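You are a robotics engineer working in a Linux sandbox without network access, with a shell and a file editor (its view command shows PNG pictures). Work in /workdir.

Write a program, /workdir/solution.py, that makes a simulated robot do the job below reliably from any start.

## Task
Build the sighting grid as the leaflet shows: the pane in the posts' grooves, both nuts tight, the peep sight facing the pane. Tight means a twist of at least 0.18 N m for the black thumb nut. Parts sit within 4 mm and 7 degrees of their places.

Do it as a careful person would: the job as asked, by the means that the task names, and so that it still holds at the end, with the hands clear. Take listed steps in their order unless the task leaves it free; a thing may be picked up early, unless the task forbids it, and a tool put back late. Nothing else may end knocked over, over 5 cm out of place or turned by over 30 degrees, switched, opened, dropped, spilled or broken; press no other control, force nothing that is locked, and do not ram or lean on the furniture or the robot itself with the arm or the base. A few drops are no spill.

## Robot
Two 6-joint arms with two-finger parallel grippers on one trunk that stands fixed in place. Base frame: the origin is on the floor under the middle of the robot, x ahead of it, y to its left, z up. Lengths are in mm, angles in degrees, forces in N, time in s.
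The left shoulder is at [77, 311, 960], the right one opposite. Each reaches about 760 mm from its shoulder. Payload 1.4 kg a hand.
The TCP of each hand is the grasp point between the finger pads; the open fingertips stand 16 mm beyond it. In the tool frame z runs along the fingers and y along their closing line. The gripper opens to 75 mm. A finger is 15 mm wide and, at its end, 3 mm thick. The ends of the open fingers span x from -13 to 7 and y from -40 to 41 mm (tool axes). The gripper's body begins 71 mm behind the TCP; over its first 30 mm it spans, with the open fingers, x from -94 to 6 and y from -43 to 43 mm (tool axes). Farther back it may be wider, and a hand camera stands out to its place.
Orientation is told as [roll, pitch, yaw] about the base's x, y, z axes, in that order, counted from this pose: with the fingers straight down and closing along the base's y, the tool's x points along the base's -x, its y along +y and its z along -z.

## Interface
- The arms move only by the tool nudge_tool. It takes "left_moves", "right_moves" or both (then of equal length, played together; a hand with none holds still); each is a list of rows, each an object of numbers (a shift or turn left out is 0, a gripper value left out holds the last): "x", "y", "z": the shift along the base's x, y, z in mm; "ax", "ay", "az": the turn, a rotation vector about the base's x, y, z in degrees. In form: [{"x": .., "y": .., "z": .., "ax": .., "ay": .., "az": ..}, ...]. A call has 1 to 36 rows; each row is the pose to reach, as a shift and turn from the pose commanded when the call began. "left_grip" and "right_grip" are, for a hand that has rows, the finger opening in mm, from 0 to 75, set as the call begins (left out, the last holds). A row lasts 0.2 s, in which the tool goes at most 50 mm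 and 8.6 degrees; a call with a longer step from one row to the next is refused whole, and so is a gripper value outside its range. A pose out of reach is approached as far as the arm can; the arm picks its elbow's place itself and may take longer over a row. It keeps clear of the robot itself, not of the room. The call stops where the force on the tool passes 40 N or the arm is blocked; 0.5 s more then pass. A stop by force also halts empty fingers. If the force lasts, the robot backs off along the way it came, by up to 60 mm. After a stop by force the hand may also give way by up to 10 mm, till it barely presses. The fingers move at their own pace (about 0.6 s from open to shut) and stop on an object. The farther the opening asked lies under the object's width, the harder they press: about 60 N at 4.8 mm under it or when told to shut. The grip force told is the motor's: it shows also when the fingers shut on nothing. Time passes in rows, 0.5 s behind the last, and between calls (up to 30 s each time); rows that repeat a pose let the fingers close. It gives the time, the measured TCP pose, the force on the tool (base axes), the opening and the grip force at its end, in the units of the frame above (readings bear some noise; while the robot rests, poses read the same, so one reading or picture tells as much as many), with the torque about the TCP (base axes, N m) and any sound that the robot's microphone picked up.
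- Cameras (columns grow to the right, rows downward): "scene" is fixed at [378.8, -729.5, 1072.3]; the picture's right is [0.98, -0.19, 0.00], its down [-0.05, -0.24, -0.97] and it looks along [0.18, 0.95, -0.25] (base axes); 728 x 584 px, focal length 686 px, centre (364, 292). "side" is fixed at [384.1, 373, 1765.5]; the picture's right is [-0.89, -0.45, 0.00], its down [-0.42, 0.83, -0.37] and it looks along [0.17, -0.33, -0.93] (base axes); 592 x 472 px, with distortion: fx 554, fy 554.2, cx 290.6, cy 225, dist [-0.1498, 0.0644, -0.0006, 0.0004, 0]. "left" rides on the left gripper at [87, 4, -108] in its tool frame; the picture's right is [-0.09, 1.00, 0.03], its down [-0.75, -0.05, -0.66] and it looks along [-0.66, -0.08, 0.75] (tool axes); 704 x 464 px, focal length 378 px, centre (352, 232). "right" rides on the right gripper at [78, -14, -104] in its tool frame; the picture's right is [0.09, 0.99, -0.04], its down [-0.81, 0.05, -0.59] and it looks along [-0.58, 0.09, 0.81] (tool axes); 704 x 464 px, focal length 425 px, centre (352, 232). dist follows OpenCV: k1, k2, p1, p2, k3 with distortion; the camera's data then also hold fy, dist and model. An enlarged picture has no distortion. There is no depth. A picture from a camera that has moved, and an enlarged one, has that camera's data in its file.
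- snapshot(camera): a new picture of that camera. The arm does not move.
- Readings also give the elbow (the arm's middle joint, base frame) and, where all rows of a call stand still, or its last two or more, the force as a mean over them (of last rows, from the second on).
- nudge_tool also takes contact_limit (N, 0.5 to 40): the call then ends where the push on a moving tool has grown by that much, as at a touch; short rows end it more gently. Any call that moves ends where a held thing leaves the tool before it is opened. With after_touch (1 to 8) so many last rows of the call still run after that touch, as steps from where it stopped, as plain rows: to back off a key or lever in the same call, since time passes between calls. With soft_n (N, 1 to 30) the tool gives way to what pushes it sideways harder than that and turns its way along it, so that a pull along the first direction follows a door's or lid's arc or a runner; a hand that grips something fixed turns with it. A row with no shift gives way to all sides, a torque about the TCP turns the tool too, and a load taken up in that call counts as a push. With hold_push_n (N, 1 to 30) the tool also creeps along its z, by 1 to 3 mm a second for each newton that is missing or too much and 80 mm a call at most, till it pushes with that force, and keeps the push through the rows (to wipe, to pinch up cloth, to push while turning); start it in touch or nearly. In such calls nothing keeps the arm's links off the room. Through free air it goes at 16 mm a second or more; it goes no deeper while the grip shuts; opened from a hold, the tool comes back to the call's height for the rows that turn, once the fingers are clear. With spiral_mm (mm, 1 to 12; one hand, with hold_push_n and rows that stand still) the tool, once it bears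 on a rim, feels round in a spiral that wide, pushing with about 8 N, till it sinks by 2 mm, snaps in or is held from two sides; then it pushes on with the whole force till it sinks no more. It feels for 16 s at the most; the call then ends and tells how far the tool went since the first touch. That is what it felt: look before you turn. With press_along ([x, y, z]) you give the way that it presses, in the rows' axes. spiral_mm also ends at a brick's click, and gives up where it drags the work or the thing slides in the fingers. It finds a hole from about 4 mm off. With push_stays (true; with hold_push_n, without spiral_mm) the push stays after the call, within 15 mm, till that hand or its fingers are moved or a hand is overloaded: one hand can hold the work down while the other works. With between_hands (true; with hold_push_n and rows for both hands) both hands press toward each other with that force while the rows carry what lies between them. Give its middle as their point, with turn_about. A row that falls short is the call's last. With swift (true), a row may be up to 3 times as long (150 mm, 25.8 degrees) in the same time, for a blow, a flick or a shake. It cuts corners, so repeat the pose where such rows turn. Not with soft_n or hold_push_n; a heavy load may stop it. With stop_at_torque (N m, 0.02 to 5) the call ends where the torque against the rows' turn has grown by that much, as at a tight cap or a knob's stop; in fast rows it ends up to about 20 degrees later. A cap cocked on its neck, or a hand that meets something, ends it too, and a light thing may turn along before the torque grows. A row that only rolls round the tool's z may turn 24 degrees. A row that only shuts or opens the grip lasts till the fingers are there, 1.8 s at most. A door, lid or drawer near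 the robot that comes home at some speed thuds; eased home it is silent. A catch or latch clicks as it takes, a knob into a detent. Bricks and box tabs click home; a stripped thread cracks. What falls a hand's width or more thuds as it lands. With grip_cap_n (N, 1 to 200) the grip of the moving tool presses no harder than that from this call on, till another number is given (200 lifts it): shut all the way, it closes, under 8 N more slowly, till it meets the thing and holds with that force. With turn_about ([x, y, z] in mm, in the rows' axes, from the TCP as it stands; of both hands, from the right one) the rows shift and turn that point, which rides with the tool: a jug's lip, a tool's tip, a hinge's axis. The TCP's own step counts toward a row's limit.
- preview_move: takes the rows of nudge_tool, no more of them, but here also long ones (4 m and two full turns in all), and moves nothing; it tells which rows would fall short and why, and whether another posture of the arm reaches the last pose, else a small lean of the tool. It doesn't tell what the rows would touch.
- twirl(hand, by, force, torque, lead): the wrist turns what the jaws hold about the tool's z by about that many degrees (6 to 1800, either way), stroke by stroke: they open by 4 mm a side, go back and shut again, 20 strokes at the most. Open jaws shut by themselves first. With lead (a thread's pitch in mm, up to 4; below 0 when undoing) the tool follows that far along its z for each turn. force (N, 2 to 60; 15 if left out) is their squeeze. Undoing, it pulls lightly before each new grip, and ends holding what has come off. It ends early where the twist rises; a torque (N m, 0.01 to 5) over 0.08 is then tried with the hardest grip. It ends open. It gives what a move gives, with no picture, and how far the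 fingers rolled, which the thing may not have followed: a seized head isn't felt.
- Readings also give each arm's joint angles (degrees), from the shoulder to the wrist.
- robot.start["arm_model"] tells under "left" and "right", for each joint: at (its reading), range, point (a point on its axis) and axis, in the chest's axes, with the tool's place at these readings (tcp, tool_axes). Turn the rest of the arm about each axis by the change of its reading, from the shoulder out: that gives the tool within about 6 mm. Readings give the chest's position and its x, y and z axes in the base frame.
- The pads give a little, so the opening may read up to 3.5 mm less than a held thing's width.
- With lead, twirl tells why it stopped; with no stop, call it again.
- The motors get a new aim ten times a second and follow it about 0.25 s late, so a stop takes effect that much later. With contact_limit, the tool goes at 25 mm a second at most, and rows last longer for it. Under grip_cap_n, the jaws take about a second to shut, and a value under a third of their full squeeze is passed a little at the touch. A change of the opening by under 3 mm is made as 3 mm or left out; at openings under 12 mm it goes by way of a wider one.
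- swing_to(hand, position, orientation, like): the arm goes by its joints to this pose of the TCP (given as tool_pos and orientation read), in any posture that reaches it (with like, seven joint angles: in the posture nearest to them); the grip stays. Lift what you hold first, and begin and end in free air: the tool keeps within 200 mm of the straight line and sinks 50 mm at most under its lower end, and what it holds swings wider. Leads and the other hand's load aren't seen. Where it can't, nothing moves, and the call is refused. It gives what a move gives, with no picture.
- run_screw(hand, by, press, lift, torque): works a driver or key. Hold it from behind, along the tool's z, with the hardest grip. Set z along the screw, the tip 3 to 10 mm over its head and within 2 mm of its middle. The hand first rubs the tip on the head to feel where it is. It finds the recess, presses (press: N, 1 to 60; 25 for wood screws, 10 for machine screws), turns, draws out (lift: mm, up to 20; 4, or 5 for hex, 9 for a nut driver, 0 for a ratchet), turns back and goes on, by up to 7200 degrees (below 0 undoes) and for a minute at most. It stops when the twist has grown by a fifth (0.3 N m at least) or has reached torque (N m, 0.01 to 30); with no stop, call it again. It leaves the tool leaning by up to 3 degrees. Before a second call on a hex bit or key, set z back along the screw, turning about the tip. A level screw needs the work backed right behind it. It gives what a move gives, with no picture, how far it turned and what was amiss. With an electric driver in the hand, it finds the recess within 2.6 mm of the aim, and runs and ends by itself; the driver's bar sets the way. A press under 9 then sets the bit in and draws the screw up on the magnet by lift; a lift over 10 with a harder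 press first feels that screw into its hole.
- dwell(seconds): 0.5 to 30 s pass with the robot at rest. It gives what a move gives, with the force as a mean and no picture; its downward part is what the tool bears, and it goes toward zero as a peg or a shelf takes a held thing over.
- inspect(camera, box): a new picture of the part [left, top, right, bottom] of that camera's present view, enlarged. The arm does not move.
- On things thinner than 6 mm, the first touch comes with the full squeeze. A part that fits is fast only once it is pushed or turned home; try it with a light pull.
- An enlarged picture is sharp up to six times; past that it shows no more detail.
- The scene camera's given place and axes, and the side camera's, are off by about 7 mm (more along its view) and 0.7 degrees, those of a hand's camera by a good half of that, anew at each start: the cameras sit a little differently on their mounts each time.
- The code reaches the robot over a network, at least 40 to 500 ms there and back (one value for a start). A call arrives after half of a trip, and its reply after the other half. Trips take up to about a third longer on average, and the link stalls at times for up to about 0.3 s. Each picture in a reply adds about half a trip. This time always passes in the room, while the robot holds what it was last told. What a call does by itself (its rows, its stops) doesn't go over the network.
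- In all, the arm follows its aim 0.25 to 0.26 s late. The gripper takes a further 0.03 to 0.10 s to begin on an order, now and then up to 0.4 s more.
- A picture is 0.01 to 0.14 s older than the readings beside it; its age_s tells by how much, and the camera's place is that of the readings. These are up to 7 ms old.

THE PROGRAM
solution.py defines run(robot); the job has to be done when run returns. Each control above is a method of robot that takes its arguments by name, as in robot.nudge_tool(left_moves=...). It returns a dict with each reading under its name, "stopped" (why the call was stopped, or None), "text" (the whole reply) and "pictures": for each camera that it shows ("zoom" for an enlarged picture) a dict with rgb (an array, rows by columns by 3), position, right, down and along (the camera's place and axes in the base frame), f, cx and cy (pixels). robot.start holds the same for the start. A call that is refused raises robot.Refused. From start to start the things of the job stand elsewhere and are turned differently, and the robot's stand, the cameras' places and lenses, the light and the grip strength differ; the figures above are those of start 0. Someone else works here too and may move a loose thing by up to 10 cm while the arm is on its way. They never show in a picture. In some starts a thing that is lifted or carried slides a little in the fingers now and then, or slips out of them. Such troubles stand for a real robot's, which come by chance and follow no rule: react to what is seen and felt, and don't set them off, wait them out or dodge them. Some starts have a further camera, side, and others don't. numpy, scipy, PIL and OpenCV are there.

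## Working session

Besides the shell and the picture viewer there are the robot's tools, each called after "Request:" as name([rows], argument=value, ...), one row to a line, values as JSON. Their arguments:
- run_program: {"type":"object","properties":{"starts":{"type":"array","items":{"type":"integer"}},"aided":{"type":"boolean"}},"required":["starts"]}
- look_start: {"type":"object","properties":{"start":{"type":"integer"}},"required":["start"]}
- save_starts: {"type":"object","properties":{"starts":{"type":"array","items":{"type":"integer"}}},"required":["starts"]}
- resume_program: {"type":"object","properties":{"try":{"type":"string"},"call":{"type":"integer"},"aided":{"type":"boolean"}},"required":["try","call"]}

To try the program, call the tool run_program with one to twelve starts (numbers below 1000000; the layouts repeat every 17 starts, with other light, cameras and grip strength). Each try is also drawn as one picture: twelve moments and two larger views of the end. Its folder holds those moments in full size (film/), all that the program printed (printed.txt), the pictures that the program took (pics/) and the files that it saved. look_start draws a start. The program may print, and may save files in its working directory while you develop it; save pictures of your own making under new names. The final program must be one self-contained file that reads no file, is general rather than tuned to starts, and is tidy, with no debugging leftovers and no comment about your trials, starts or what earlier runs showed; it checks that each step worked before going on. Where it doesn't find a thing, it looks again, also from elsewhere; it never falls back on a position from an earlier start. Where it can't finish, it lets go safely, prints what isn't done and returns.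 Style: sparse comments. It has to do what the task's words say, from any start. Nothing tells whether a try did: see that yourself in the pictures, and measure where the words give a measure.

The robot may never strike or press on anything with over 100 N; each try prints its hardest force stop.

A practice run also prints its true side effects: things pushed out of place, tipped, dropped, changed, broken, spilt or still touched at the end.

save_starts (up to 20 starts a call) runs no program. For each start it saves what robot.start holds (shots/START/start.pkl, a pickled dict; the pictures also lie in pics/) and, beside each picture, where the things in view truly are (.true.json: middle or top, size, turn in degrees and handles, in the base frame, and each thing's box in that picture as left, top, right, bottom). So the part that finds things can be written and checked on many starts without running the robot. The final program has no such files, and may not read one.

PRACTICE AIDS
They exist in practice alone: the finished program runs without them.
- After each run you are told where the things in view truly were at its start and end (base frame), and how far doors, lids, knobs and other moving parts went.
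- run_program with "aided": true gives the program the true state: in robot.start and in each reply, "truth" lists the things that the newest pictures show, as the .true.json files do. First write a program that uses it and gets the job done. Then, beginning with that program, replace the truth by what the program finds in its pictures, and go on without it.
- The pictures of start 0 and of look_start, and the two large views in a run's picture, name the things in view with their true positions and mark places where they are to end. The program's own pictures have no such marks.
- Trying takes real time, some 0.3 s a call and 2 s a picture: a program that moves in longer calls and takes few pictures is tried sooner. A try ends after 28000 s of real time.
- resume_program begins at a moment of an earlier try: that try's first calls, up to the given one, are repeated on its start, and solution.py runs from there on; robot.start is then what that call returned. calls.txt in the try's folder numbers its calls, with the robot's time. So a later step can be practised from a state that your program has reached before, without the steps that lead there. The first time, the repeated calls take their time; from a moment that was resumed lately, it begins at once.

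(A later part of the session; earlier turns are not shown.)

```bash
cd /workdir && cat src/65_search.py src/70_plan.py
```

```text
AREA = np.array([[150, -620], [870, 620]])


def ground(area, step, z):
    return np.mgrid[area[0][0]:area[1][0]:step, area[0][1]:area[1][1]:step, z:z + 0.5][..., 0].transpose(1, 2, 0)


class View:
    """The colours of a picture, judged against the green of the table, to be looked up for points in the room."""

    STEP = 3

    def __init__(self, world, picture, colours):
        self.picture, self.eye = picture, world.eye(picture)
        with world.recalled(picture):
            solids, round_ones = world.blockers(picture.camera)
        solids += [(thing.shape, thing.T, 1.0) for thing in world.things]
        self.open = 1 - cv2.dilate(self.cover(solids, round_ones), np.ones((5, 5)))
        r, g, b = cv2.split(np.log(cv2.GaussianBlur(np.float32(picture.rgb), (0, 0), 1) + 6))
        tones = np.dstack([r - g, g - b, g, self.open])
        table = self.sample(tones, ground([[280, -620], [620, 620]], 8, world.table.place[2]))
        table = table[table[..., 3] > 0] if table[..., 3].sum() > 100 else tones.reshape(-1, 4)
        tones -= np.median(table[table[:, 0] <= np.percentile(table[:, 0], 45)], 0)
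        green = self.amount(tones, "green") * (picture.rgb.min(2) <= 225)
        self.green, self.maps = np.uint8(green > 0.5), {}
        for colour in ("green", *colours):
            amount = green if colour == "green" else (1 - green) * (0.35 + 0.65 * self.amount(tones, colour))
            self.maps[colour] = np.dstack([np.uint8(amount * self.open * 10 + 0.5), self.open * 10])

    @staticmethod
    def amount(tones, colour):
        red, yellow, light, _ = cv2.split(tones)
        margins = {"green": (0.11 + 0.45 * np.maximum(yellow, 0) - red, 0.32 - yellow, (light + 1.5) / 4),
                   "white": (0.08 - yellow, (light + 0.6) / 4),
                   "black": (-0.04 - yellow, (-0.1 - light) / 4),
                   "wood": (yellow + 0.3 * red - 0.1, (light + 1.3) / 4),
                   "brass": (yellow - 0.2, yellow - 0.8 * red)}
        return np.clip(0.5 + np.minimum.reduce(margins[colour]) / 0.08, 0, 1)

    def cover(self, solids, round_ones):
        far = apply(self.eye, 3000 * self.picture.rays(self.STEP))
        covered = batchwise(lambda points: hidden(self.eye[:3, 3], points, solids, round_ones), far)
        width, height = self.picture.size
        return np.uint8(covered).repeat(self.STEP, 0).repeat(self.STEP, 1)[:height, :width]

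    def sample(self, image, points):
        """The image at the points, and 0 for those out of view."""
        local = apply(np.float32(inv(self.eye)), np.float32(points).reshape(-1, 3))
        scale = np.float32(self.picture.f) / np.maximum(local[:, 2], 1e-3)
        u, v = (np.clip(local[:, k] * scale + np.float32(self.picture.centre[k] + 0.5), 0, image.shape[1 - k] - 1).astype(int)
                for k in (0, 1))
        image[[0, -1]] = image[:, [0, -1]] = 0
        return image[v, u].reshape(points.shape[:-1] + image.shape[2:])

    def shows(self, colour, points):
        """For each point, how much it shows a colour and whether it is seen at all, both from 0 to 10."""
        return self.sample(self.maps[colour], points)


def share(views, colour, points):
    """For each set of points, the share of those seen that have a colour."""
    total = sum(view.shows(colour, points) for view in views).mean(-2)
    return total[..., 0] / (total[..., 1] + 1.2 * np.sqrt(len(views)))


def suits(views, shape, T):
    """How well the colours in and round a part suit poses that differ only by a shift."""
    low, high = (extreme(shape.corners @ T[0, :3, :3].T, axis=0) for extreme in (np.min, np.max))
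    score = share(views, shape.colour, apply(T, shape.core))
    good = score > 0.38
    level = np.sort(np.argsort(np.abs(T[0, 2, :3]))[:2])
    corners = square(*np.ptp(shape.corners, axis=0)[level] + 8 + 0.7 * min(high[2] - low[2], 30)) @ np.eye(3)[level]
    around = apply(T[good], shape.middle + np.linspace(corners, np.roll(corners, 1, 0), 7)[1:].reshape(-1, 3))
    for part, berth in shape.berths:
        score[good] += share(views, part.colour, apply(T[good] @ berth, part.core)) / len(shape.berths)
    score[good] *= 0.15 + np.maximum(share(views, "green", around), 0.8 - share(views, shape.colour, around))
    return score * good


def guesses(views, shape, floor, taken=None):
    """Places on the table whose colours suit a part, best first, each with its score and its likeliest poses."""
    step = np.clip(np.sort(np.ptp(shape.corners, axis=0))[1] / 5, 4, 14)
    spots = ground(AREA, step, floor).reshape(-1, 3)
    if taken:
        spots[taken.distance(spots + 18 * UP) == 0, 2] += BASE_TOP
        spots = spots[taken.distance(spots + 10 * UP) > 5]
    likely = share(views, shape.colour, spots[:, None] + np.outer((8, 18), UP))
    spots = spots[np.argsort(-likely)[:np.clip((likely > 0.33).sum(), 1, 6000)]]
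    places, turns = [], [upright(0, 0, 0, np.arange(0, period or 0.1, min(1.3 * step / shape.radius, np.pi / 8))) @ rest
                         for rest, period in shape.rests]
    scores = [np.stack([suits(views, shape, pose(spots) @ turn) for turn in each], 1) for each in turns]
    best = np.hstack(scores).max(1)
    while best.max() > 0.2 and len(places) < 10:
        near = np.flatnonzero(norm(spots - spots[best.argmax()]) < max(25, 0.5 * shape.radius))
        counts = [2] * 3 if shape.radius > 50 else [8, 4, 4]
        places.append((best.max(), [upright(*spots[near[score[near, k].argmax()]], reverse) @ each[k]
                                    for score, each, count, (_, period) in zip(scores, turns, counts, shape.rests)
                                    for k in np.argsort(-score[near].max(0))[:count]
                                    for reverse in ((0, np.pi) if period > np.pi else (0,))]))
        best[near] = 0
    return places


class Finder:
    """Finds things in a set of wide pictures. With leniency they may lie askew."""

    def __init__(self, world, pictures, leniency):
        self.world, self.pictures, self.leniency, self.sound = world, pictures, leniency, world.belief.state()

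    def views(self, *shapes):
        return [View(self.world, picture, [shape.colour for shape in shapes]) for picture in self.pictures]

    def register(self):
        """Fits the cameras' poses to all things that are known."""
        world = self.world
        for picture in sorted(self.pictures, key=lambda p: -sum(map(len, world.outlines([p], world.resting)))):
            with world.recalled(picture):
                world.fit([picture], *world.resting, least=0.3)
        # One belief that suits all pictures at once serves the search, but strains what is learnt of the arms.
        self.sound = world.belief.state()
        world.fit(self.pictures, *world.resting)

    def confirms(self, thing):
        """Whether a thing is in a hand, or is seen where it is believed to be."""
        world = self.world
        if thing not in world.resting:
            return thing in world.things
        score = world.agreement(self.pictures, thing)
        trace("confirm", thing.name, round(score, 2))
        return score > (0.48 if thing.shape in HANDLING and not thing.seat else 0.27)

    def start_afresh(self, state):
        """Counts the pictures just once, from the belief before them and the things' present places."""
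        world = self.world
        places = [(thing, thing.parent, thing.local) for thing in world.resting]
        world.belief.restore(state)
        for thing, parent, local in places:
            on_table = parent is world.table
            world.put(thing, parent.T @ local, spread((1.5, 1.5, 0.25), (0, 0, 60 / thing.shape.radius)) if on_table else spread((0.7, 0.7, 0.4), (1, 1, 2)), parent)
        self.register()

    def first(self, thing):
        """Finds a large thing picture by picture, while the cameras' poses are still rough."""
        world, start = self.world, self.world.belief.state()
        seen = [(score, poses[0], view) for view in self.views(thing.shape)
                for score, poses in guesses([view], thing.shape, world.table.place[2])[:2]]
        seen.sort(key=lambda guess: -guess[0])

        def near(T):
            return [i for i, (_, B, _) in enumerate(seen)
                    if norm(B[:3, 3] - T[:3, 3]) < 110 and abs(wrap(yaw_of(B) - yaw_of(T), np.pi)) < 0.3]

        while seen:
            group = max((near(T) for _, T, _ in seen), key=lambda group: sum(seen[i][0] ** 3 for i in group))
            world.put(thing, seen[group[0]][1], spread((100, 100, 0), (0, 0, 30)))
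            for _, T, view in (seen[i] for i in group[:8]):
                before = world.belief.state()
                with world.recalled(view.picture) as camera:
                    T = camera.T @ inv(view.eye) @ T
                    thing.confine(camera, T @ upright(0, 0, 0, np.pi * (T[:3, 0] @ thing.T[:3, 0] < 0)), spread(15, (20, 20, 8)))
                    if world.fit([view.picture], thing) < 0.4:
                        world.belief.restore(before)
            if world.turn_right(self.pictures, thing, 2) > 1:
                self.register()
                return True
            world.belief.restore(start)
            seen = [guess for i, guess in enumerate(seen) if i not in group]
        return False

    def places(self, shape):
        """Where on the table a thing of some shape may be."""
        taken = Boxes([(thing.T, *box) for thing in self.world.things for box in thing.shape.boxes])
        return guesses(self.views(shape, *{part for part, _ in shape.berths}), shape, self.world.table.place[2], taken)

    def find(self, thing):
        """Looks for a thing that lies about. It takes more to believe that it is on its side."""
        world, shape = self.world, thing.shape
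        tries = [(0.8, thing.T)] + [(colours, T) for colours, poses in self.places(shape) for T in poses]
        odds = [0.3 * min(colours - 0.8, 0.1) - 0.06 * (tilt_of(T) > 0.5) for colours, T in tries]
        deviation = spread((5, 5, 0), (0, 0, min(400 / shape.radius, 12))) + self.leniency * spread((0, 0, 2), (3, 3, 0))
        if world.choose(self.pictures, thing, [T for _, T in tries], deviation, 0.36, 0.53, odds=odds) and abs(thing.T[2, 2]) < 0.5:
            end_for_end = pose(np.sum(shape.boxes[0], 0) * UP, rot(0, np.pi))
            world.choose(self.pictures, thing, [thing.T, thing.T @ end_for_end], deviation / 2, 0.25)
        return thing in world.things

    def among(self, thing, seats):
        """Looks for a part in the seats where it may stand."""
        deviation = spread(1, (2, 2, 8 if thing.shape is POST else 2))
        for seat in seats:
            poses = [seat.where()] + [thing.T] * (seat is thing.seat)
            if self.world.choose(self.pictures, thing, poses, deviation, 0.3, 1, seat.holder):
                thing.seat = seat
                return True
        return False


class Clutter:
    """What else stands on the table: columns that rise as long as no view shows the table through them."""

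    CELL = 8.0

    def __init__(self, world, views):
        self.floor = world.table.place[2]
        cells = np.float32(ground(AREA, self.CELL, self.floor)[:, :, None] + np.outer(np.arange(44) * self.CELL, UP))
        green, other = np.zeros((2,) + cells.shape[:3], np.uint8)
        for view in views:
            seen = view.sample(np.dstack([cv2.erode(view.green, np.ones((5, 5))), (1 - view.green) * view.open]), cells)
            green += seen[..., 0]
            other += seen[..., 1]
        on_table = np.maximum.accumulate(ndimage.maximum_filter1d(green[..., 0] > other[..., 0], 15, 1))
        on_table = ndimage.minimum_filter1d(on_table, 3, 0)
        self.room = ndimage.distance_transform_edt(np.pad(on_table & (green[..., 0] >= other[..., 0]), 1))[1:-1, 1:-1] * self.CELL
        solid = np.minimum.accumulate((other > 8 * green)[..., 1:], 2) & on_table[..., None]
        solid &= solid[..., 2:3] & (cells[..., :1, 0] > TRUNK.corners[:, 0].max() + self.CELL)
        # Wide things that show no top are the leaflets, which lean back.
        leaning = ndimage.binary_opening(solid[..., 24], np.ones((7, 1)))
        leaning = ndimage.binary_dilation(leaning, np.ones((3, 1)), 6, solid[..., 0])
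        solid &= np.arange(solid.shape[2]) < np.where(leaning, 1.75 * np.cumsum(leaning, 0) - 1.5, np.inf)[..., None]
        self.gap = np.float32(ndimage.distance_transform_edt(~np.dstack([solid[..., :1], solid])) - 0.3) * self.CELL

    def room_at(self, points):
        """How far it is from points on the table to its edge or to anything that isn't its green top."""
        return ndimage.map_coordinates(self.room, (points[:, :2] - AREA[0]).T / self.CELL, order=1)

    def distance(self, points):
        index = (points.reshape(-1, 3) - (*AREA[0], self.floor)).T / self.CELL
        return ndimage.map_coordinates(self.gap, index, order=1, cval=100).reshape(points.shape[:-1])
class Space:
    """The room that one arm has among the things, the clutter and the rest of the robot."""

    def __init__(self, world, arm, without=(), alone=False, planned=()):
        self.arm, self.floor, self.clutter = arm, world.table.place[2], world.clutter
        boxes = [(np.eye(4), *box) for box in TRUNK.boxes]
        self.trunk = Boxes(boxes)
        boxes += [(thing.T, *box) for thing in world.things if thing is not arm.load and thing not in without
                  for box in thing.shape.boxes]
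        self.boxes = Boxes(boxes + list(planned))
        other = arm.other
        self.others = None if alone else np.c_[other.body(other.q, other.opening)]
        self.load = None
        if arm.load and arm.load not in without:
            self.load = apply(arm.load.local, arm.load.shape.sketch)

    def gap(self, points):
        return batchwise(self.nearest, points)

    def nearest(self, points):
        gap = np.minimum(self.boxes.distance(points), points[:, 2] - self.floor)
        if self.clutter:
            gap = np.minimum(gap, self.clutter.distance(points))
        if self.others is not None:
            gap = np.minimum(gap, (cdist(points, self.others[:, :3]) - self.others[:, 3]).min(1) - 12)
        return gap

    def clearance(self, q, opening):
        arm = self.arm
        centres, radii = arm.body(q, opening)
        gaps = [(self.gap(centres[:, 4:]) - radii[4:]).min(1), norm(centres[:, :9] - centres[:, -1:]).min(1) - 60]
        # The robot keeps off its trunk by its own readings, which differ from the true angles.
        hand = arm.hand(opening)
        as_read = apply(arm.chain.forward(q + arm.joints.to_reading(q.mean(0)) - q.mean(0)), hand[:, :3])
        gaps.append((self.trunk.distance(as_read) - hand[:, 3]).min(1) - 10)
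        if self.load is not None:
            points = apply(arm.forward(q), self.load)
            gaps += [self.gap(points).min(1), norm(centres[:, :7, None] - points[:, None]).min((1, 2)) - 55]
        return np.min(gaps, 0)

    def route(self, goal, rng):
        """A path of joint angles from where the arm is, or None."""
        arm, ends = self.arm, np.array([self.arm.q, goal])
        at_ends = self.clearance(ends, arm.opening)
        scale = np.array([450, 450, 380, 270, 220, 110])

        def free(a, b, margin):
            q = np.linspace(a, b, 2 + int(norm((b - a) * scale) / 14))
            needed = np.minimum((at_ends - 1.5 + 0.12 * norm((q[:, None] - ends) * scale)).min(1), margin)
            return all((self.clearance(q[k::3], arm.opening) >= needed[k::3]).all() for k in range(min(3, len(q))))

        for margin in (24, 14, 8, 5) if at_ends[1] > -4 else ():
            if free(*ends, margin):
                return ends[1:]
            trees = [[[end]] for end in ends]
            for attempt in range(160):
                tree, other = trees[attempt % 2], trees[1 - attempt % 2]
                path, daring = tree[rng.integers(len(tree))], min(attempt / 30, 1) * rng.random() * 2
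                blend = path[-1] + (other[0][0] - path[-1]) * rng.random() ** 2 * 0.5 * daring
                step = rng.normal(size=6) * daring * spread(10 + attempt / 3, 6 + attempt / 10)
                T = arm.forward(blend)
                step[:3] += unit(UP - rng.choice((0, 2)) * T[:3, 2]) * rng.uniform(20, 180) / len(path)
                q = np.clip(arm.inverse(moved(T, step))[0], arm.chain.low + 0.06, arm.chain.high - 0.06)
                q[2] = max(q[2], arm.chain.bend + 20 * DEG)
                if not free(path[-1], q, margin):
                    continue
                tree.append(path + [q])
                for rest in sorted(other, key=lambda p: norm(np.diff(p + [q], axis=0) * scale).sum())[:5]:
                    if free(q, rest[-1], margin):
                        whole = tree[-1] + rest[::-1]
                        return np.array(whole[::-1] if attempt % 2 else whole)[1:]
        return None


class Boxes:
    def __init__(self, boxes):
        frames = inv(np.array([T @ pose((low + high) / 2) for T, low, high in boxes]))
        self.turn, self.shift = np.float32(frames[:, :3, :3].transpose(2, 1, 0).reshape(3, -1)), np.float32(frames[:, :3, 3].T)
        self.half = np.float32([(high - low) / 2 for _, low, high in boxes]).T

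    def distance(self, points):
        local = (np.float32(points).reshape(-1, 3) @ self.turn).reshape(-1, *self.half.shape) + self.shift
        beyond = np.maximum(np.abs(local) - self.half, 0)
        return np.sqrt((beyond * beyond).sum(1).min(1)).reshape(points.shape[:-1])


PINCH = np.array([-2.0, 0.0, 8.0])


def grasp(x, z, azimuth, tilt, reach=np.inf):
    """The tool's pose in a thing's frame when the fingertips go down to z, and at most reach past its middle."""
    R = rot(1, -tilt) @ FINGERS_DOWN
    tip = (FINGER_SLOPE[:4] - PINCH) @ R.T
    back = np.sign(tilt) * max((np.sign(tilt) * tip[:, 0]).max() - reach, 0)
    return upright(x, 0, z - tip[:, 2].min(), azimuth) @ pose((-back, 0, 0), R) @ pose(-PINCH)


class Handling:
    """The ways to hold a kind of part, each with a cost."""

    def __init__(self, width, opening, force):
        self.width, self.opening, self.force = width, opening, force
        self.grasps, self.widths, self.costs = np.zeros((0, 4, 4)), np.zeros(0), np.zeros(0)

    def add(self, cost, z, azimuths, tilts, reach=np.inf, sites=(0,), width=None, turn=np.eye(4)):
        ways = list(itertools.product(sites, np.array(azimuths) * DEG, np.array(tilts) * DEG))
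        self.grasps = np.vstack([self.grasps, [turn @ grasp(x, z, azimuth, tilt, reach) for x, azimuth, tilt in ways]])
        self.widths = np.r_[self.widths, np.full(len(ways), width or self.width)]
        self.costs = np.r_[self.costs, [cost + (x / 60) ** 2 + 0.2 * (tilt - 0.6) ** 2 for x, _, tilt in ways]]
        return self

    def tipping(self, cost, z, azimuths, steepest, width=None, turn=np.eye(4)):
        """Grasps for a part that may lie on its side. The shallow ones serve to stand it up."""
        tilts = np.r_[30:90:7.5, 90:136:15]
        self.add(cost, z, azimuths, range(-45, steepest + 1, 5), width=width, turn=turn)
        return self.add(cost + 1.5, z, azimuths, np.r_[tilts, -tilts], (width or self.width) / 2 - 3, width=width, turn=turn)


HANDLING = {POST: Handling(24, 48, 40).tipping(0, 98, (0, 90, 180, 270), 75),
            PANE: (Handling(3, 26, 45).add(0, 74, (0, 180), range(-45, 86, 5), sites=range(-48, 49, 12))
                   .add(0.7, 90, (0, 180), range(-45, 86, 5), sites=range(-48, 49, 12))),
            RAIL: Handling(24, 46, 40).add(0, 3, (0, 180), range(-45, 76, 5), sites=(-45, -25, 0, 25, 45)),
            NUT: (Handling(26, 46, 25).tipping(0, 3.5, range(0, 360, 30), 50)
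                  .tipping(0.5, 3.5, range(0, 360, 30), 50, turn=pose((0, 0, NUT_HEIGHT), rot(0, np.pi)))),
            STEM: Handling(18, 42, 25).tipping(0, 22, (0, 90, 180, 270), 75),
            PEEP: Handling(18, 44, 25).tipping(0, 3.5, (0, 180), 50).tipping(1, 19, (90, 270), 75, width=28)}


def backed_off(T, distance):
    return shifted(T, unit(0.5 * UP - T[..., :3, 2]) * distance)


def strain(arm, T):
    """Joint angles for tool poses, and how awkward they are; infinite out of reach."""
    q, room = arm.inverse(T)
    elbow = np.maximum(q[..., 2] - arm.chain.bend, 0.01)
    cost = (35 * DEG / elbow) ** 2 + np.exp(-np.maximum(room, 0) / (5 * DEG)) * 3 + (q[..., 4] / (65 * DEG)) ** 4
    return q, np.where(room > 2.5 * DEG, cost, np.inf)


def rate(space, shape, T, grasps, lift):
    """The cost of each grasp for taking or leaving a part at T, lifting it straight by lift."""
    how, tool = HANDLING[shape], T @ grasps
    q, cost = strain(space.arm, np.stack([tool, shifted(tool, lift * UP), backed_off(tool, 25), backed_off(tool, 50)], 1))
    cost = np.where((tool[:, 2, 2] < 0.1) & (np.abs(tool[:, 2, 1]) < 0.3), cost @ [0.45, 0.45, 0.05, 0.05], np.inf)
    good = np.isfinite(cost)
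    if good.any():
        gap = np.minimum(space.clearance(q[good][:, :2].reshape(-1, 6), how.width).reshape(-1, 2).min(1),
                         space.clearance(q[good][:, [0, 2, 3]].reshape(-1, 6), how.opening).reshape(-1, 3).min(1))
        hand = space.arm.hand(how.opening)
        own = np.min([solid.outside(apply(grasps[good], hand[:, :3])) for solid in shape.solids], 0) - hand[:, 3]
        cost[good] += np.where(np.minimum(gap, own.min(1)) > 1, 2 * np.exp(-np.maximum(gap, 0) / 3), np.inf)
    return cost
```

```bash
cd /workdir && cat src/75_seats.py src/78_choice.py src/85_screw.py
```

```text
class Seat:
    """Where a part can stay. It goes in straight down by depth, with its ends at +-reach along its x."""

    def __init__(self, name, shape, hosts, where, depth=0.0, reach=0.0, play=1.0, standoff=0.0):
        self.name, self.shape, self.hosts, self.where = name, shape, hosts, where
        self.depth, self.reach, self.play, self.standoff = depth, reach, play, standoff
        self.slack = 20 if depth > 100 else 0

    @property
    def holder(self):
        """What a part in this seat moves with, or None."""
        return self.hosts[0].parent if len(self.hosts) > 1 else next(iter(self.hosts), None)

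    def above(self, height):
        """The part's pose when it is this high over the mouth."""
        T = self.where()
        return shifted(T, (self.depth + height) * (T[:3, 2] if self.hosts else UP))

    def short_of(self, T, arm):
        """The pose T, moved toward an arm as far as it takes to be clear of what stands round the mouth."""
        normal = self.where()[:3, 1]
        return shifted(T, normal * self.standoff * np.sign(normal @ (arm.chain.root - T[:3, 3])))

    def turned(self, yaw, name=None):
        """The same seat for a part that is turned in it."""
        return Seat(name or self.name, self.shape, self.hosts, lambda: self.where() @ upright(0, 0, 0, yaw),
                    self.depth, self.reach, self.play)

    def poses(self):
        """All the poses in which the part fills the seat."""
        return self.where() @ upright(0, 0, 0, np.arange(0, 6.28, self.shape.period or np.pi / 6))

    def heights(self, thing):
        """How high the two ends of a part are over the mouth."""
        return apply(inv(self.above(0)) @ thing.T, np.outer((-1, 1), (self.reach, 0, 0)))[:, 2]


def spot(shape, table, T):
    local = inv(table.T) @ T
    return Seat("on the table", shape, [], lambda: table.T @ local)


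def shelf(base):
    return Seat("on the base", RAIL, [base], lambda: base.T @ pose((0, -42, BASE_TOP)), reach=POST_X)


def berth(host, index):
    shape, local = host.shape.berths[index]
    depth = host.shape.corners[:, 2].max() - local[2, 3]
    return Seat(f"in place {index + 1} of the {host.name}", shape, [host], lambda: host.T @ local,
                depth, *((8, 1.0) if shape is POST else (65, 0.5)))


def socket(name, shape, base, x, y, yaw=0.0):
    return Seat(name, shape, [base], lambda: base.T @ upright(x, y, BASE_TOP - TENON, yaw), TENON, 8, 0.7)


def post_socket(base, index):
    """A post's seat in the base, with its groove facing inward."""
    return socket(f"in socket {index + 1}", POST, base, (2 * index - 1) * POST_X, POST_Y, index * np.pi)


def across(posts, mouth, depth):
    """The level pose midway between the posts at a height of theirs, lowered by depth."""
    a, b = (at(post.T, mouth) for post in posts)
    return upright(*((a + b) / 2 - depth * UP), np.arctan2(b[1] - a[1], b[0] - a[0]))


def grooves(posts):
    depth = POST_TOP - TENON
    return Seat("in the grooves", PANE, posts, lambda: across(posts, (9, 0, POST_TOP), depth), depth, 65, 0.35, 28)


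def studs(posts):
    depth = STUD_TOP - POST_TOP
    return Seat("on the posts", RAIL, posts, lambda: across(posts, (0, 0, STUD_TOP), depth), depth, POST_X, 0.55)


def stud(post, index):
    """Where a nut rests before it is turned."""
    return Seat(f"on stud {index + 1}", NUT, [post], lambda: post.T @ pose((0, 0, THREAD_TOP)), STUD_TOP - THREAD_TOP, 0, 0.5)


def pin(stem, base):
    def where():
        quarters = np.round(yaw_of(inv(stem.T) @ base.T) / (np.pi / 2))
        return stem.T @ upright(0, 0, STEM_TOP, quarters * np.pi / 2)
    return Seat("on the stem", PEEP, [stem], where, PIN_TOP - STEM_TOP, 4, 0.6)
class Move:
    """One arm takes a thing with a grasp, leaning its hand if need be, and leaves it in a seat, turned like target."""

    def __init__(self, cost, arm, thing, grip, width, lean, seat, target):
        self.cost, self.arm, self.thing, self.seat = cost, arm, thing, seat
        self.grip, self.width, self.lean = grip, width, lean
        self.turn = inv(seat.where()) @ target

    def above(self, height):
        return self.seat.above(height) @ self.turn


def lift_for(thing):
    return 16 + (thing.seat.depth if thing.seat else 0)


class Choice:
    """The ways in which the two arms can move one thing, or the arm that holds it can leave it."""

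    REGRASP = 2.5
    LEANS = pose(PINCH - np.outer((0, 4, 4), UP), rot(0, np.array([0, 9, -9]) * DEG)) @ pose(-PINCH)

    def __init__(self, world, thing, failed=(), planned=()):
        self.world, self.thing, how = world, thing, HANDLING[thing.shape]
        self.spaces = [Space(world, arm, [thing], True, planned) for arm in world.arms]
        if any(arm.load is thing for arm in world.arms):
            self.grasps, self.leans = inv(thing.local)[None], np.zeros((2, 1), int)
            self.taking = np.array([[0 if arm.load is thing else np.inf] for arm in world.arms])
            return
        self.grasps, self.own = how.grasps, np.tile(how.costs, (2, 1))
        for move in failed:
            if move.thing is thing:
                apart = norm((self.grasps - move.grip)[:, :3].reshape(-1, 12) / np.tile((0.3, 0.3, 0.3, 30), 3))
                self.own[world.arms.index(move.arm)] += 0.2 + 0.8 * np.exp(-apart ** 2)
        leans = self.LEANS[:1 if thing.seat else None]
        taking = np.array([0.5 * self.costs(thing.T, lift_for(thing), lean) + 2 * (k > 0) for k, lean in enumerate(leans)])
        self.taking, self.leans = taking.min(0) + self.own, taking.argmin(0)

    def costs(self, T, lift, lean=np.eye(4)):
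        return np.array([rate(space, self.thing.shape, T, self.grasps @ lean, lift) for space in self.spaces])

    def leaving(self, seat, T):
        """The costs of leaving the thing in a seat. In a deep one it may slide down the last bit by itself."""
        return np.min([self.costs(shifted(T, slack * UP), seat.depth + 10 - slack) + slack / 15 for slack in {0, seat.slack}], 0)

    def best(self, ends, leaving):
        """The cheapest move to one of the ends (seat, pose), given the costs of leaving the thing there, or None."""
        total = self.taking + np.reshape(leaving, (-1, *self.taking.shape))
        if not np.isfinite(total).any():
            return None
        end, arm, grip = np.unravel_index(total.argmin(), total.shape)
        return Move(total.min(), self.world.arms[arm], self.thing, self.grasps[grip], HANDLING[self.thing.shape].widths[grip],
                    self.LEANS[self.leans[arm, grip]], *ends[end])

    def spots(self, rests, planned=()):
        """Seats on free parts of the table within easy reach, clear of the planned boxes."""
        world, shape, seats = self.world, self.thing.shape, []
        cells = ground(AREA, Clutter.CELL, world.table.place[2])
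        taken = Space(world, world.arms[0], [self.thing], True, planned).boxes
        free = np.minimum(world.clutter.room, taken.distance(cells + 10 * UP))
        for T in (upright(0, 0, 0, yaw) @ rest for rest, period in rests for yaw in np.arange(0, period or 0.1, np.pi / 6)):
            footprint = np.unique(np.round(apply(T, shape.sketch)[:, :2] / Clutter.CELL).astype(int), axis=0)
            room = np.min([np.roll(free, -offset, (0, 1)) for offset in footprint], 0)
            for wish in ((340, 0), (340, 170), (340, -170), (320, 320), (320, -320)):
                cost = np.where(room > 18, norm(cells[..., :2] - wish) + 3 * np.maximum(55 - room, 0), np.inf)
                if cost.min() < 250:
                    seats.append(spot(shape, world.table, shifted(T, cells[np.unravel_index(cost.argmin(), cost.shape)])))
        return seats

    def into(self, seats):
        """The best move straight into one of the seats."""
        ends = [(seat, T) for seat in seats for T in seat.poses()]
        return self.best(ends, [self.leaving(*end) for end in ends])

    def toward(self, seat, stopovers):
        """The move into a seat, or the first of several by way of the stopovers or the table if that is much easier."""
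        rests = [rest for rest in self.thing.shape.rests if tilt_of(self.thing.T) > 0.5 or tilt_of(rest[0]) < 0.5]
        ends = [(stop, T) for stop in [seat, *stopovers, *self.spots(rests)] for T in stop.poses()]
        final = np.array([stop is seat for stop, _ in ends])[:, None, None]
        there = np.array([self.leaving(*end) for end in ends])
        leaving = np.where(final, there, np.inf)
        for _ in range(3):
            onward = (0.5 * there + self.own + leaving.min(0)).min((1, 2), keepdims=True)
            leaving = np.where(final, there, 0.5 * there + self.REGRASP + onward)
        return self.best(ends, leaving)
class Screwing:
    """Runs a thumb nut down its stud in strokes of a tilted hand, and tightens it."""

    STEP = 5 * DEG
    TWIST = 0.22
    SEATED = POST_TOP + RAIL_HEIGHT - STUD_TOP
    RAISED = np.array([0, -5, 0, 0, 0, 0]) * DEG

    def __init__(self, worker, nut):
        self.worker, self.world, self.nut, self.post = worker, worker.world, nut, nut.seat.hosts[0]
        ways = [self.stroke(arm, tilt * DEG) for arm in self.world.arms for tilt in range(0, 61, 5)]
        _, self.arm, self.grasps = max(ways, key=lambda way: way[0])
        if len(self.grasps) < 6:
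            raise Setback(f"no hand has room to turn the {nut.name}")

    def stroke(self, arm, tilt):
        """The best unbroken clockwise run of grasps with this tilt, and its merit."""
        grasps = np.array([grasp(0, 4.5, -azimuth, tilt) for azimuth in np.arange(0, 3.5 * np.pi, self.STEP)])
        q, cost = strain(arm, shifted(self.nut.T, np.outer((2, -self.gap), UP))[:, None] @ grasps)
        space, cost = Space(self.world, arm, [self.nut, self.post], True), cost.max(0)
        cost[space.clearance(q[1], 48) < 1.5] = np.inf
        best = 0.0, arm, []
        for limit in (1.8, 2.4, 3.5, 6):
            runs, count = ndimage.label(cost < limit)
            for run in (grasps[runs == k + 1][1:-1] for k in range(count)):
                best = max(best, (len(run) * np.cos(tilt / 1.5) / (2 + limit), arm, run), key=lambda way: way[0])
        return best

    def path(self, rise):
        return self.arm.inverse(upright(*self.nut.place + rise * UP, yaw_of(self.nut.T)) @ self.grasps)[0]

    @property
    def gap(self):
        return self.nut.seat.heights(self.nut)[0] - self.SEATED

    def look(self):
        self.nut.loosen(spread((0.1, 0.1, 0.6), (0.2, 0.2, 0)))
        self.worker.unsettle(self.post)
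        pictures = [self.world.snapshot(self.arm.side)]
        self.world.fit(pictures, self.nut, self.post, *(thing for thing in self.world.things if thing.shape in (RAIL, BASE)))
        if self.world.agreement(pictures, self.nut) < 0.2:
            self.worker.expect(self.worker.pictures_of(self.arm, self.nut.middle, 80), self.nut)

    def turn(self):
        """Makes one stroke, and tells whether the twist rose."""
        try:
            self.arm.glide(self.path(-0.5)[1:], turn=7.5, wait=5, settle=0, stop_at_torque=0.15, **self.arm.gripping(0, 20))
        except Stopped as stop:
            return "torque" in str(stop)
        return False

    def go_back(self, first):
        path = self.path(1)
        here = norm(path - self.arm.q).argmin()
        way = path[np.linspace(here, first, abs(here - first) + 1).round().astype(int)]
        self.arm.glide(way, 40, 13, wait=3, settle=1, swift=True, **self.arm.gripping(48))
        self.look()

    def nudge(self, first, press):
        """Turns on slowly by a few steps, and tells the twist that the motors then give."""
        self.arm.glide(self.path(0)[first + 1:first + 4], turn=1.5, wait=3, settle=5, press=-press * UP, relax=False)
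        twist = self.arm.twist(self.nut.place)
        trace(" nudge", press, round(twist, 2), self.arm.reply[self.arm.side + "_ft_torque"], self.arm.reply[self.arm.side + "_gripper_force"])
        self.arm.relax()
        self.go_back(first)
        return twist

    def tighten(self):
        """Turns with a firm grip, bearing down to hold the base, until the twist is well over that of the empty hand."""
        first, twists = len(self.grasps) // 3, []
        self.go_back(first)
        friction = self.nudge(first, 0)
        for _ in range(4):
            self.arm.jaws(0, 52)
            if not 22 < self.arm.opening < 28:
                raise Setback(f"the fingers missed the {self.nut.name}")
            twists.append(self.nudge(first, 9) - friction)
            if len(twists) > 1 and np.mean(twists[-2:]) > self.TWIST:
                return True
        return False

    def run(self):
        worker, arm, tries = self.worker, self.arm, 3
        trace("===== screw", arm.side, "tilt", int(np.arccos(-self.grasps[0][2, 2]) / DEG + .5), "arc", len(self.grasps) * 5, "clock", arm.reply["clock"])
        worker.park(arm.other)
        worker.travel(arm, self.path(0)[0] + self.RAISED, 48)
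        self.world.locate(arm)
        arm.glide(self.path(0)[0] + np.outer((0.8, 0), self.RAISED), 10)
        for _ in range(int(10 * 2 * np.pi / (self.STEP * (len(self.grasps) - 1)))):
            resisted = self.turn()
            trace(" stroke", resisted, round(self.gap, 1), arm.opening, arm.reply[arm.side + "_ft_torque"])
            if self.gap < (4 if resisted else -0.5):
                if self.tighten():
                    arm.glide([arm.q + self.RAISED], 12)
                    worker.unsettle(self.post.parent, by=4)
                    self.world.fit(worker.pictures_of(arm, self.post.middle, 350), *self.world.resting)
                    return
                if not (tries := tries - resisted):
                    break
            self.go_back(0)
        raise Setback(f"the {self.nut.name} doesn't get tight")
```

```bash
cd /workdir && cat src/80_work.py
```

```text
# What may have become of a load: mm sunk, mm slid about, degrees of unseen play in the arm, and how unlikely that is.
SLIDES = ((0, 0.5, 0, 0), (0, 0.7, 0.25, 0.02), (3, 3.5, 0.15, 0.07), (11, 4, 0.15, 0.1), (20, 4, 0.15, 0.1), (29, 4, 0.15, 0.1))


def gazes(eyes, point, rng):
    """Poses of a hand camera, rolled at random, that show a point beyond the fingertips."""
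    along = unit(point - eyes)
    right = unit(np.cross(along, UP))
    R = np.stack([right, np.cross(along, right), along], -1)
    return pose(eyes, R @ rot(2, rng.uniform(0, 2 * np.pi, len(eyes))) @ rot(0, -16 * DEG))


class Worker:
    """Looks at things, takes them and sets them down."""

    def __init__(self, robot):
        self.world = World(robot)
        self.rng = self.world.rng

    def travel(self, arm, q, opening=None):
        if opening is not None and abs(opening - arm.grip) > 1:
            arm.jaws(opening)
        path = Space(self.world, arm).route(np.clip(q, arm.chain.low + DEG, arm.chain.high - DEG), self.rng)
        if path is None:
            raise Setback(f"the {arm.side} arm finds no free way")
        arm.glide(path)

    def park(self, arm):
        q = np.array([-35 * arm.chain.sense[0], 6, 90, 84, 0, 0]) * DEG
        if norm(arm.q - q) > 5 * DEG:
            self.travel(arm, q)

    def watch(self, arm, point, busy, face=None):
        """Points the idle hand's camera at a point, clear of the other arm's postures in busy and not grazing a face."""
        world, count = self.world, 3000
        centres, radii = arm.other.body(busy, 50)
        taken = np.c_[centres.reshape(-1, 3), np.tile(radii, len(busy))]
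        hiding = np.c_[centres[0] - 12 * UP, radii + 6]
        eyes = arm.chain.root + self.rng.uniform((60, -260, -60), (450, 260, 220), (count, 3))
        T = np.concatenate([[arm.camera.T], gazes(eyes, point, self.rng)])
        q, cost = strain(arm, T @ inv(arm.camera.local))
        local, along = at(inv(T), point), unit(point - T[:, :3, 3])
        cost += norm(local) / 200 + 0.3 * norm(q - arm.q) + 1.5 * np.abs(along[:, 1]) + 6 * (along[:, 2] + 0.55) ** 2
        cost[0] -= 1
        if face is not None:
            cost += 7 * np.maximum(0.55 - np.abs(along @ face), 0)
        good = np.flatnonzero(np.isfinite(cost) & arm.view.holds(arm.view.project(local), 60) & (local[:, 1] < 0))
        space = Space(world, arm)
        sights = np.linspace(point - 45 * along[good], T[good, :3, 3], 50)
        cost[good] += 3 * (space.boxes.distance(sights).min(0) < 15)
        best = np.inf, None
        for i in good[np.argsort(cost[good])]:
            if cost[i] > best[0]:
                break
            centres, radii = arm.body(q[i], 75)
            apart = (cdist(centres, taken[:, :3]) - radii[:, None] - taken[:, 3]).min()
            cost[i] += 4 * behind_balls(T[i, :3, 3], point[None], hiding)[0]
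            cost[i] += 2 * behind_balls(world.cameras["scene"].place, point[None], np.c_[centres, radii + 45])[0]
            if cost[i] < best[0] and apart > 70 and space.clearance(q[i:i + 1], 75)[0] > 35:
                best = cost[i], i
        if best[1] is None:
            self.park(arm)
        elif best[1]:
            self.travel(arm, q[best[1]], 75)
        world.locate(arm)

    def pictures_of(self, arm, point, width):
        """What the hand's camera and the fixed ones show round a point."""
        world = self.world
        return [world.snapshot(arm.side), *filter(None, (world.zoom(camera, point, width) for camera in world.fixed))]

    def approach(self, arm, thing, G, opening):
        """Brings the tool to the pose G in a thing's frame, making sure that the thing is still there."""
        world = self.world
        self.travel(arm, arm.inverse(backed_off(thing.T @ G, 50))[0], opening)
        picture = world.locate(arm)
        world.fit([picture], *arm.fingers.values())
        self.see_at_hand(arm, picture, thing)
        arm.slide(backed_off(thing.T @ G, 22))
        arm.slide(backed_off(thing.T @ G, 1))
        self.see_at_hand(arm, world.snapshot(arm.side), thing)
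        goal = thing.T @ G
        arm.inch(goal, PINCH, axes_of(goal).T / spread((2, 1, 2), 2)[:, None], 6)
        trace("at grasp", axes_of(goal).T @ arm.error(goal, PINCH) / U6)

    def see_at_hand(self, arm, picture, thing):
        """Fits a thing in the hand's picture, and calls in the fixed cameras if that is doubtful."""
        if self.world.fit([picture], thing) < 0.35:
            arm.joints.loosen(0.3 * DEG)
            self.unsettle(thing)
            self.expect(self.pictures_of(arm, thing.middle, 50 + 2 * thing.shape.radius), thing)

    def expect(self, pictures, thing):
        """Fits a thing that may have been nudged since it was last seen."""
        if self.world.fit(pictures, thing) < 0.3:
            self.unsettle(thing, by=3)
            if self.world.fit(pictures, thing) < 0.3:
                raise Setback(f"the {thing.name} is not where it was")

    def pick(self, move):
        world, arm, thing = self.world, move.arm, move.thing
        self.approach(arm, thing, move.grip @ move.lean, HANDLING[thing.shape].opening)
        arm.jaws(0, HANDLING[thing.shape].force)
        trace("opening", arm.opening, arm.reply[arm.side + "_gripper_force"])
        if not -4 < arm.opening - move.width < 2.5:
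            raise Setback(f"the fingers missed the {thing.name}")
        thing.attach(arm.tool)
        arm.load, arm.lost = thing, False
        clear = thing.middle[2] + lift_for(thing)
        arm.slide(shifted(arm.T, lift_for(thing) * UP), 6)
        thing.loosen(spread((1.5, 2, 1.5), (6, 2.5, 4)), arm.T @ pose(PINCH))
        thing.confine(arm.tool, arm.T @ inv(move.grip), spread((9, 0.3, 9), (0.6, 9, 0.6)), arm.T @ pose(PINCH))
        pictures = self.pictures_of(arm, thing.middle - 15 * UP, 60 + 2 * thing.shape.radius)
        self.see_load(arm, pictures)
        trace("in hand", step_between(pose(PINCH), thing.local @ move.grip @ pose(PINCH)) / U6, arm.opening)
        for host in thing.seat.hosts if thing.seat else ():
            self.unsettle(host, by=5)
            world.fit(pictures, host)
        thing.seat = None
        if thing.middle[2] < clear - 7:
            arm.slide(shifted(arm.T, (clear - thing.middle[2]) * UP), 6)

    def see_load(self, arm, pictures):
        """Finds how the fingers hold their load, which may have slid down in them."""
        world, thing = self.world, arm.load
        before, best = world.belief.state(), (0.2, None)
        for sunk, slide, play, doubt in SLIDES:
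            arm.joints.loosen(play * DEG)
            thing.local = inv(arm.T) @ shifted(thing.T, -sunk * UP)
            thing.loosen(spread((slide, 0.3, slide), (0.7, 1.5 * slide, 0.7)), arm.T @ pose(PINCH))
            world.fit(pictures, thing)
            score = world.agreement(pictures, thing) - doubt
            trace(" load", sunk, play, round(score, 2))
            if score > best[0]:
                best = score, world.belief.state()
            world.belief.restore(before)
            if best[0] > 0.48 - doubt:
                break
        if not best[1]:
            raise Setback(f"the {thing.name} isn't seen in the fingers")
        world.belief.restore(best[1])

    def goal(self, arm, seat, height):
        """The tool's pose that holds its load this high over a seat's mouth."""
        T, period = seat.above(height), seat.shape.period
        turn = yaw_of(inv(T) @ arm.load.T)
        return T @ upright(0, 0, 0, turn - wrap(turn, period) if period else turn) @ inv(arm.load.local)

    def see_seat(self, arm, seat):
        """Takes pictures of a seat's mouth with all cameras, and fits what the seat is in."""
        world, mouth = self.world, seat.above(5)
        ends = [at(mouth, (x, 0, 0)) for x in ((-seat.reach, seat.reach) if seat.reach > 30 else (0,))]
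        pictures = self.pictures_of(arm, mouth[:3, 3], 70 + 1.6 * seat.reach)
        pictures += filter(None, (world.zoom(arm.other.side, end, 80) for end in ends))
        for host in seat.hosts:
            self.expect(pictures, host)
        return pictures

    def aim(self, arm, seat):
        """Brings the load onto the arc along which the shoulder alone lowers it into the mouth."""
        thing, tip = arm.load, arm.load.local[:3, 3]
        rows = [np.eye(6)[3:] / (2 * DEG)]
        for x in (-seat.reach, seat.reach):
            end = at(thing.T, (x, 0, 0))
            way, skew = arm.joints.jacobian(end)[:3, 1], np.eye(3)
            skew[:2, 2] = -way[:2] / way[2]
            rows.append(skew @ lever(end - thing.place)[:3] / np.sqrt(2) / np.array([[seat.play], [seat.play], [2.2]]))
        weights, goal = np.vstack(rows), self.goal(arm, seat, 0)
        swing = arm.joints.jacobian(goal[:3, 3])[:, 1]
        goal = moved(goal, swing * 3.0 / swing[2])
        aimed = norm(weights @ arm.error(goal, tip)) < 1.25
        trace(" aim", norm(weights @ arm.error(goal, tip)), arm.error(goal, tip) / U6, "doubt", thing.doubt(seat.hosts[0], thing.place) / U6)
        if not aimed:
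            arm.inch(goal, tip, weights)
        return aimed

    def lower(self, arm, seat):
        """Lets the shoulder sink until the load is in the mouth or rests on its rim."""
        for _ in range(4):
            height = seat.heights(arm.load).max()
            trace(" lower", seat.heights(arm.load), arm.error(self.goal(arm, seat, 0), arm.load.local[:3, 3]) / U6)
            if height < -1.5:
                return
            arm.pulse(np.eye(6)[1] * (height + 2.5) / -arm.joints.jacobian(arm.load.place)[2, 1], free=False)

    def insert(self, arm, seat):
        thing = arm.load
        self.see_load(arm, self.see_seat(arm, seat))
        if seat.standoff:
            arm.slide(seat.short_of(self.goal(arm, seat, 10), arm), 6)
            arm.slide(self.goal(arm, seat, 10), 5)
        arm.slide(self.goal(arm, seat, 5), 6)
        for _ in range(5):
            for _ in range(4):
                self.see_load(arm, self.see_seat(arm, seat))
                if self.aim(arm, seat):
                    break
            self.lower(arm, seat)
            arm.slide(self.goal(arm, seat, -8), 3)
            trace(" entered", seat.heights(thing))
            self.unsettle(*seat.hosts)
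            self.see_load(arm, self.see_seat(arm, seat))
            trace(" seen", seat.heights(thing), step_between(self.goal(arm, seat, 0) @ thing.local, thing.T) / U6)
            if seat.heights(thing).max() < -2.5:
                return
            arm.slide(self.goal(arm, seat, 5), 6)
            self.unsettle(*seat.hosts)
        raise Setback(f"the {thing.name} doesn't go {seat.name}")

    def unsettle(self, *things, by=1):
        """Allows for what a touch may have done to things."""
        for thing in things:
            if thing.parent is self.world.table:
                thing.loosen(by * spread((1, 1, 0.05), (0, 0, 60 / thing.shape.radius)), pose(thing.middle))
            else:
                thing.loosen(by * spread((0.3, 0.3, 0.1), (0.8, 0.8, 1.5)))
                self.unsettle(thing.parent, by=by)

    def push_home(self, arm, seat):
        """Lowers the load to the bottom of its seat, or as far as the hand has room."""
        space = Space(self.world, arm, [arm.load], True)
        for height in np.arange(-2, seat.slack, 3) - seat.depth:
            if space.clearance(arm.inverse(self.goal(arm, seat, height))[0][None], arm.opening)[0] > 0:
                break
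        for _ in range(3):
            arm.slide(self.goal(arm, seat, height), 8)
            trace(" home", seat.heights(arm.load) + seat.depth, arm.error(self.goal(arm, seat, height), arm.load.local[:3, 3]) / U6)
            if seat.heights(arm.load).max() < height + 3.5:
                return

    def release(self, arm):
        thing, arm.load = arm.load, None
        thing.attach(self.world.table)
        arm.jaws(HANDLING[thing.shape].opening)
        arm.slide(backed_off(arm.T, 50))

    def deliver(self, move):
        """Takes the load to its seat, lets go and checks that it is home."""
        world, arm, thing, seat = self.world, move.arm, move.thing, move.seat
        self.travel(arm, arm.inverse(seat.short_of(move.above(18), arm) @ inv(thing.local))[0])
        if seat.depth:
            mouth, lowest = move.above(0), move.above(-seat.depth) @ inv(thing.local)
            busy = [arm.q, *arm.inverse(np.array([backed_off(lowest, 50), lowest]))[0]]
            self.watch(arm.other, mouth[:3, 3], busy, mouth[:3, 1] if thing.shape is PANE else None)
        picture = world.locate(arm)
        try:
            if seat.depth:
                self.insert(arm, seat)
            else:
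                self.see_load(arm, [picture])
        except Setback:
            arm.slide(shifted(arm.T, (15 - seat.heights(thing).min()) * UP), 6)
            arm.slide(seat.short_of(arm.T, arm), 6)
            raise
        self.push_home(arm, seat)
        thing.seat = seat if seat.hosts else None
        home = self.goal(arm, seat, -seat.depth) @ thing.local
        poses = [home, shifted(home, thing.place - home[:3, 3])]
        self.release(arm)
        thing.assume(seat.holder or world.table, home, np.zeros(6))
        self.unsettle(*seat.hosts)
        deviation = spread(0.5, (0.6, 0.6, 2)) if seat.depth else spread((3, 3, 0), (0, 0, 4))
        if not world.choose(self.see_seat(arm, seat), thing, poses, deviation, 0.3, 0.5, seat.holder):
            raise Setback(f"the {thing.name} isn't seen {seat.name}")
        trace("RESULT", thing.name, step_between(home, thing.T) / U6, seat.heights(thing) + seat.depth)
        if seat.depth and seat.heights(thing).max() > 2.5 - seat.depth:
            thing.seat = seat.turned(0, "stuck " + seat.name)
            raise Setback(f"the {thing.name} is {thing.seat.name}")

    def carry(self, move):
        trace("=====", move.thing.name, move.seat.name, move.arm.side, round(move.cost, 1), "tilt", int(np.arctan2(*-(move.above(0) @ move.grip)[2, [0, 2]]) / DEG), "clock", max(a.reply["clock"] for a in self.world.arms))
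        self.park(move.arm.other)
        if not move.arm.load:
            self.pick(move)
        self.deliver(move)
```

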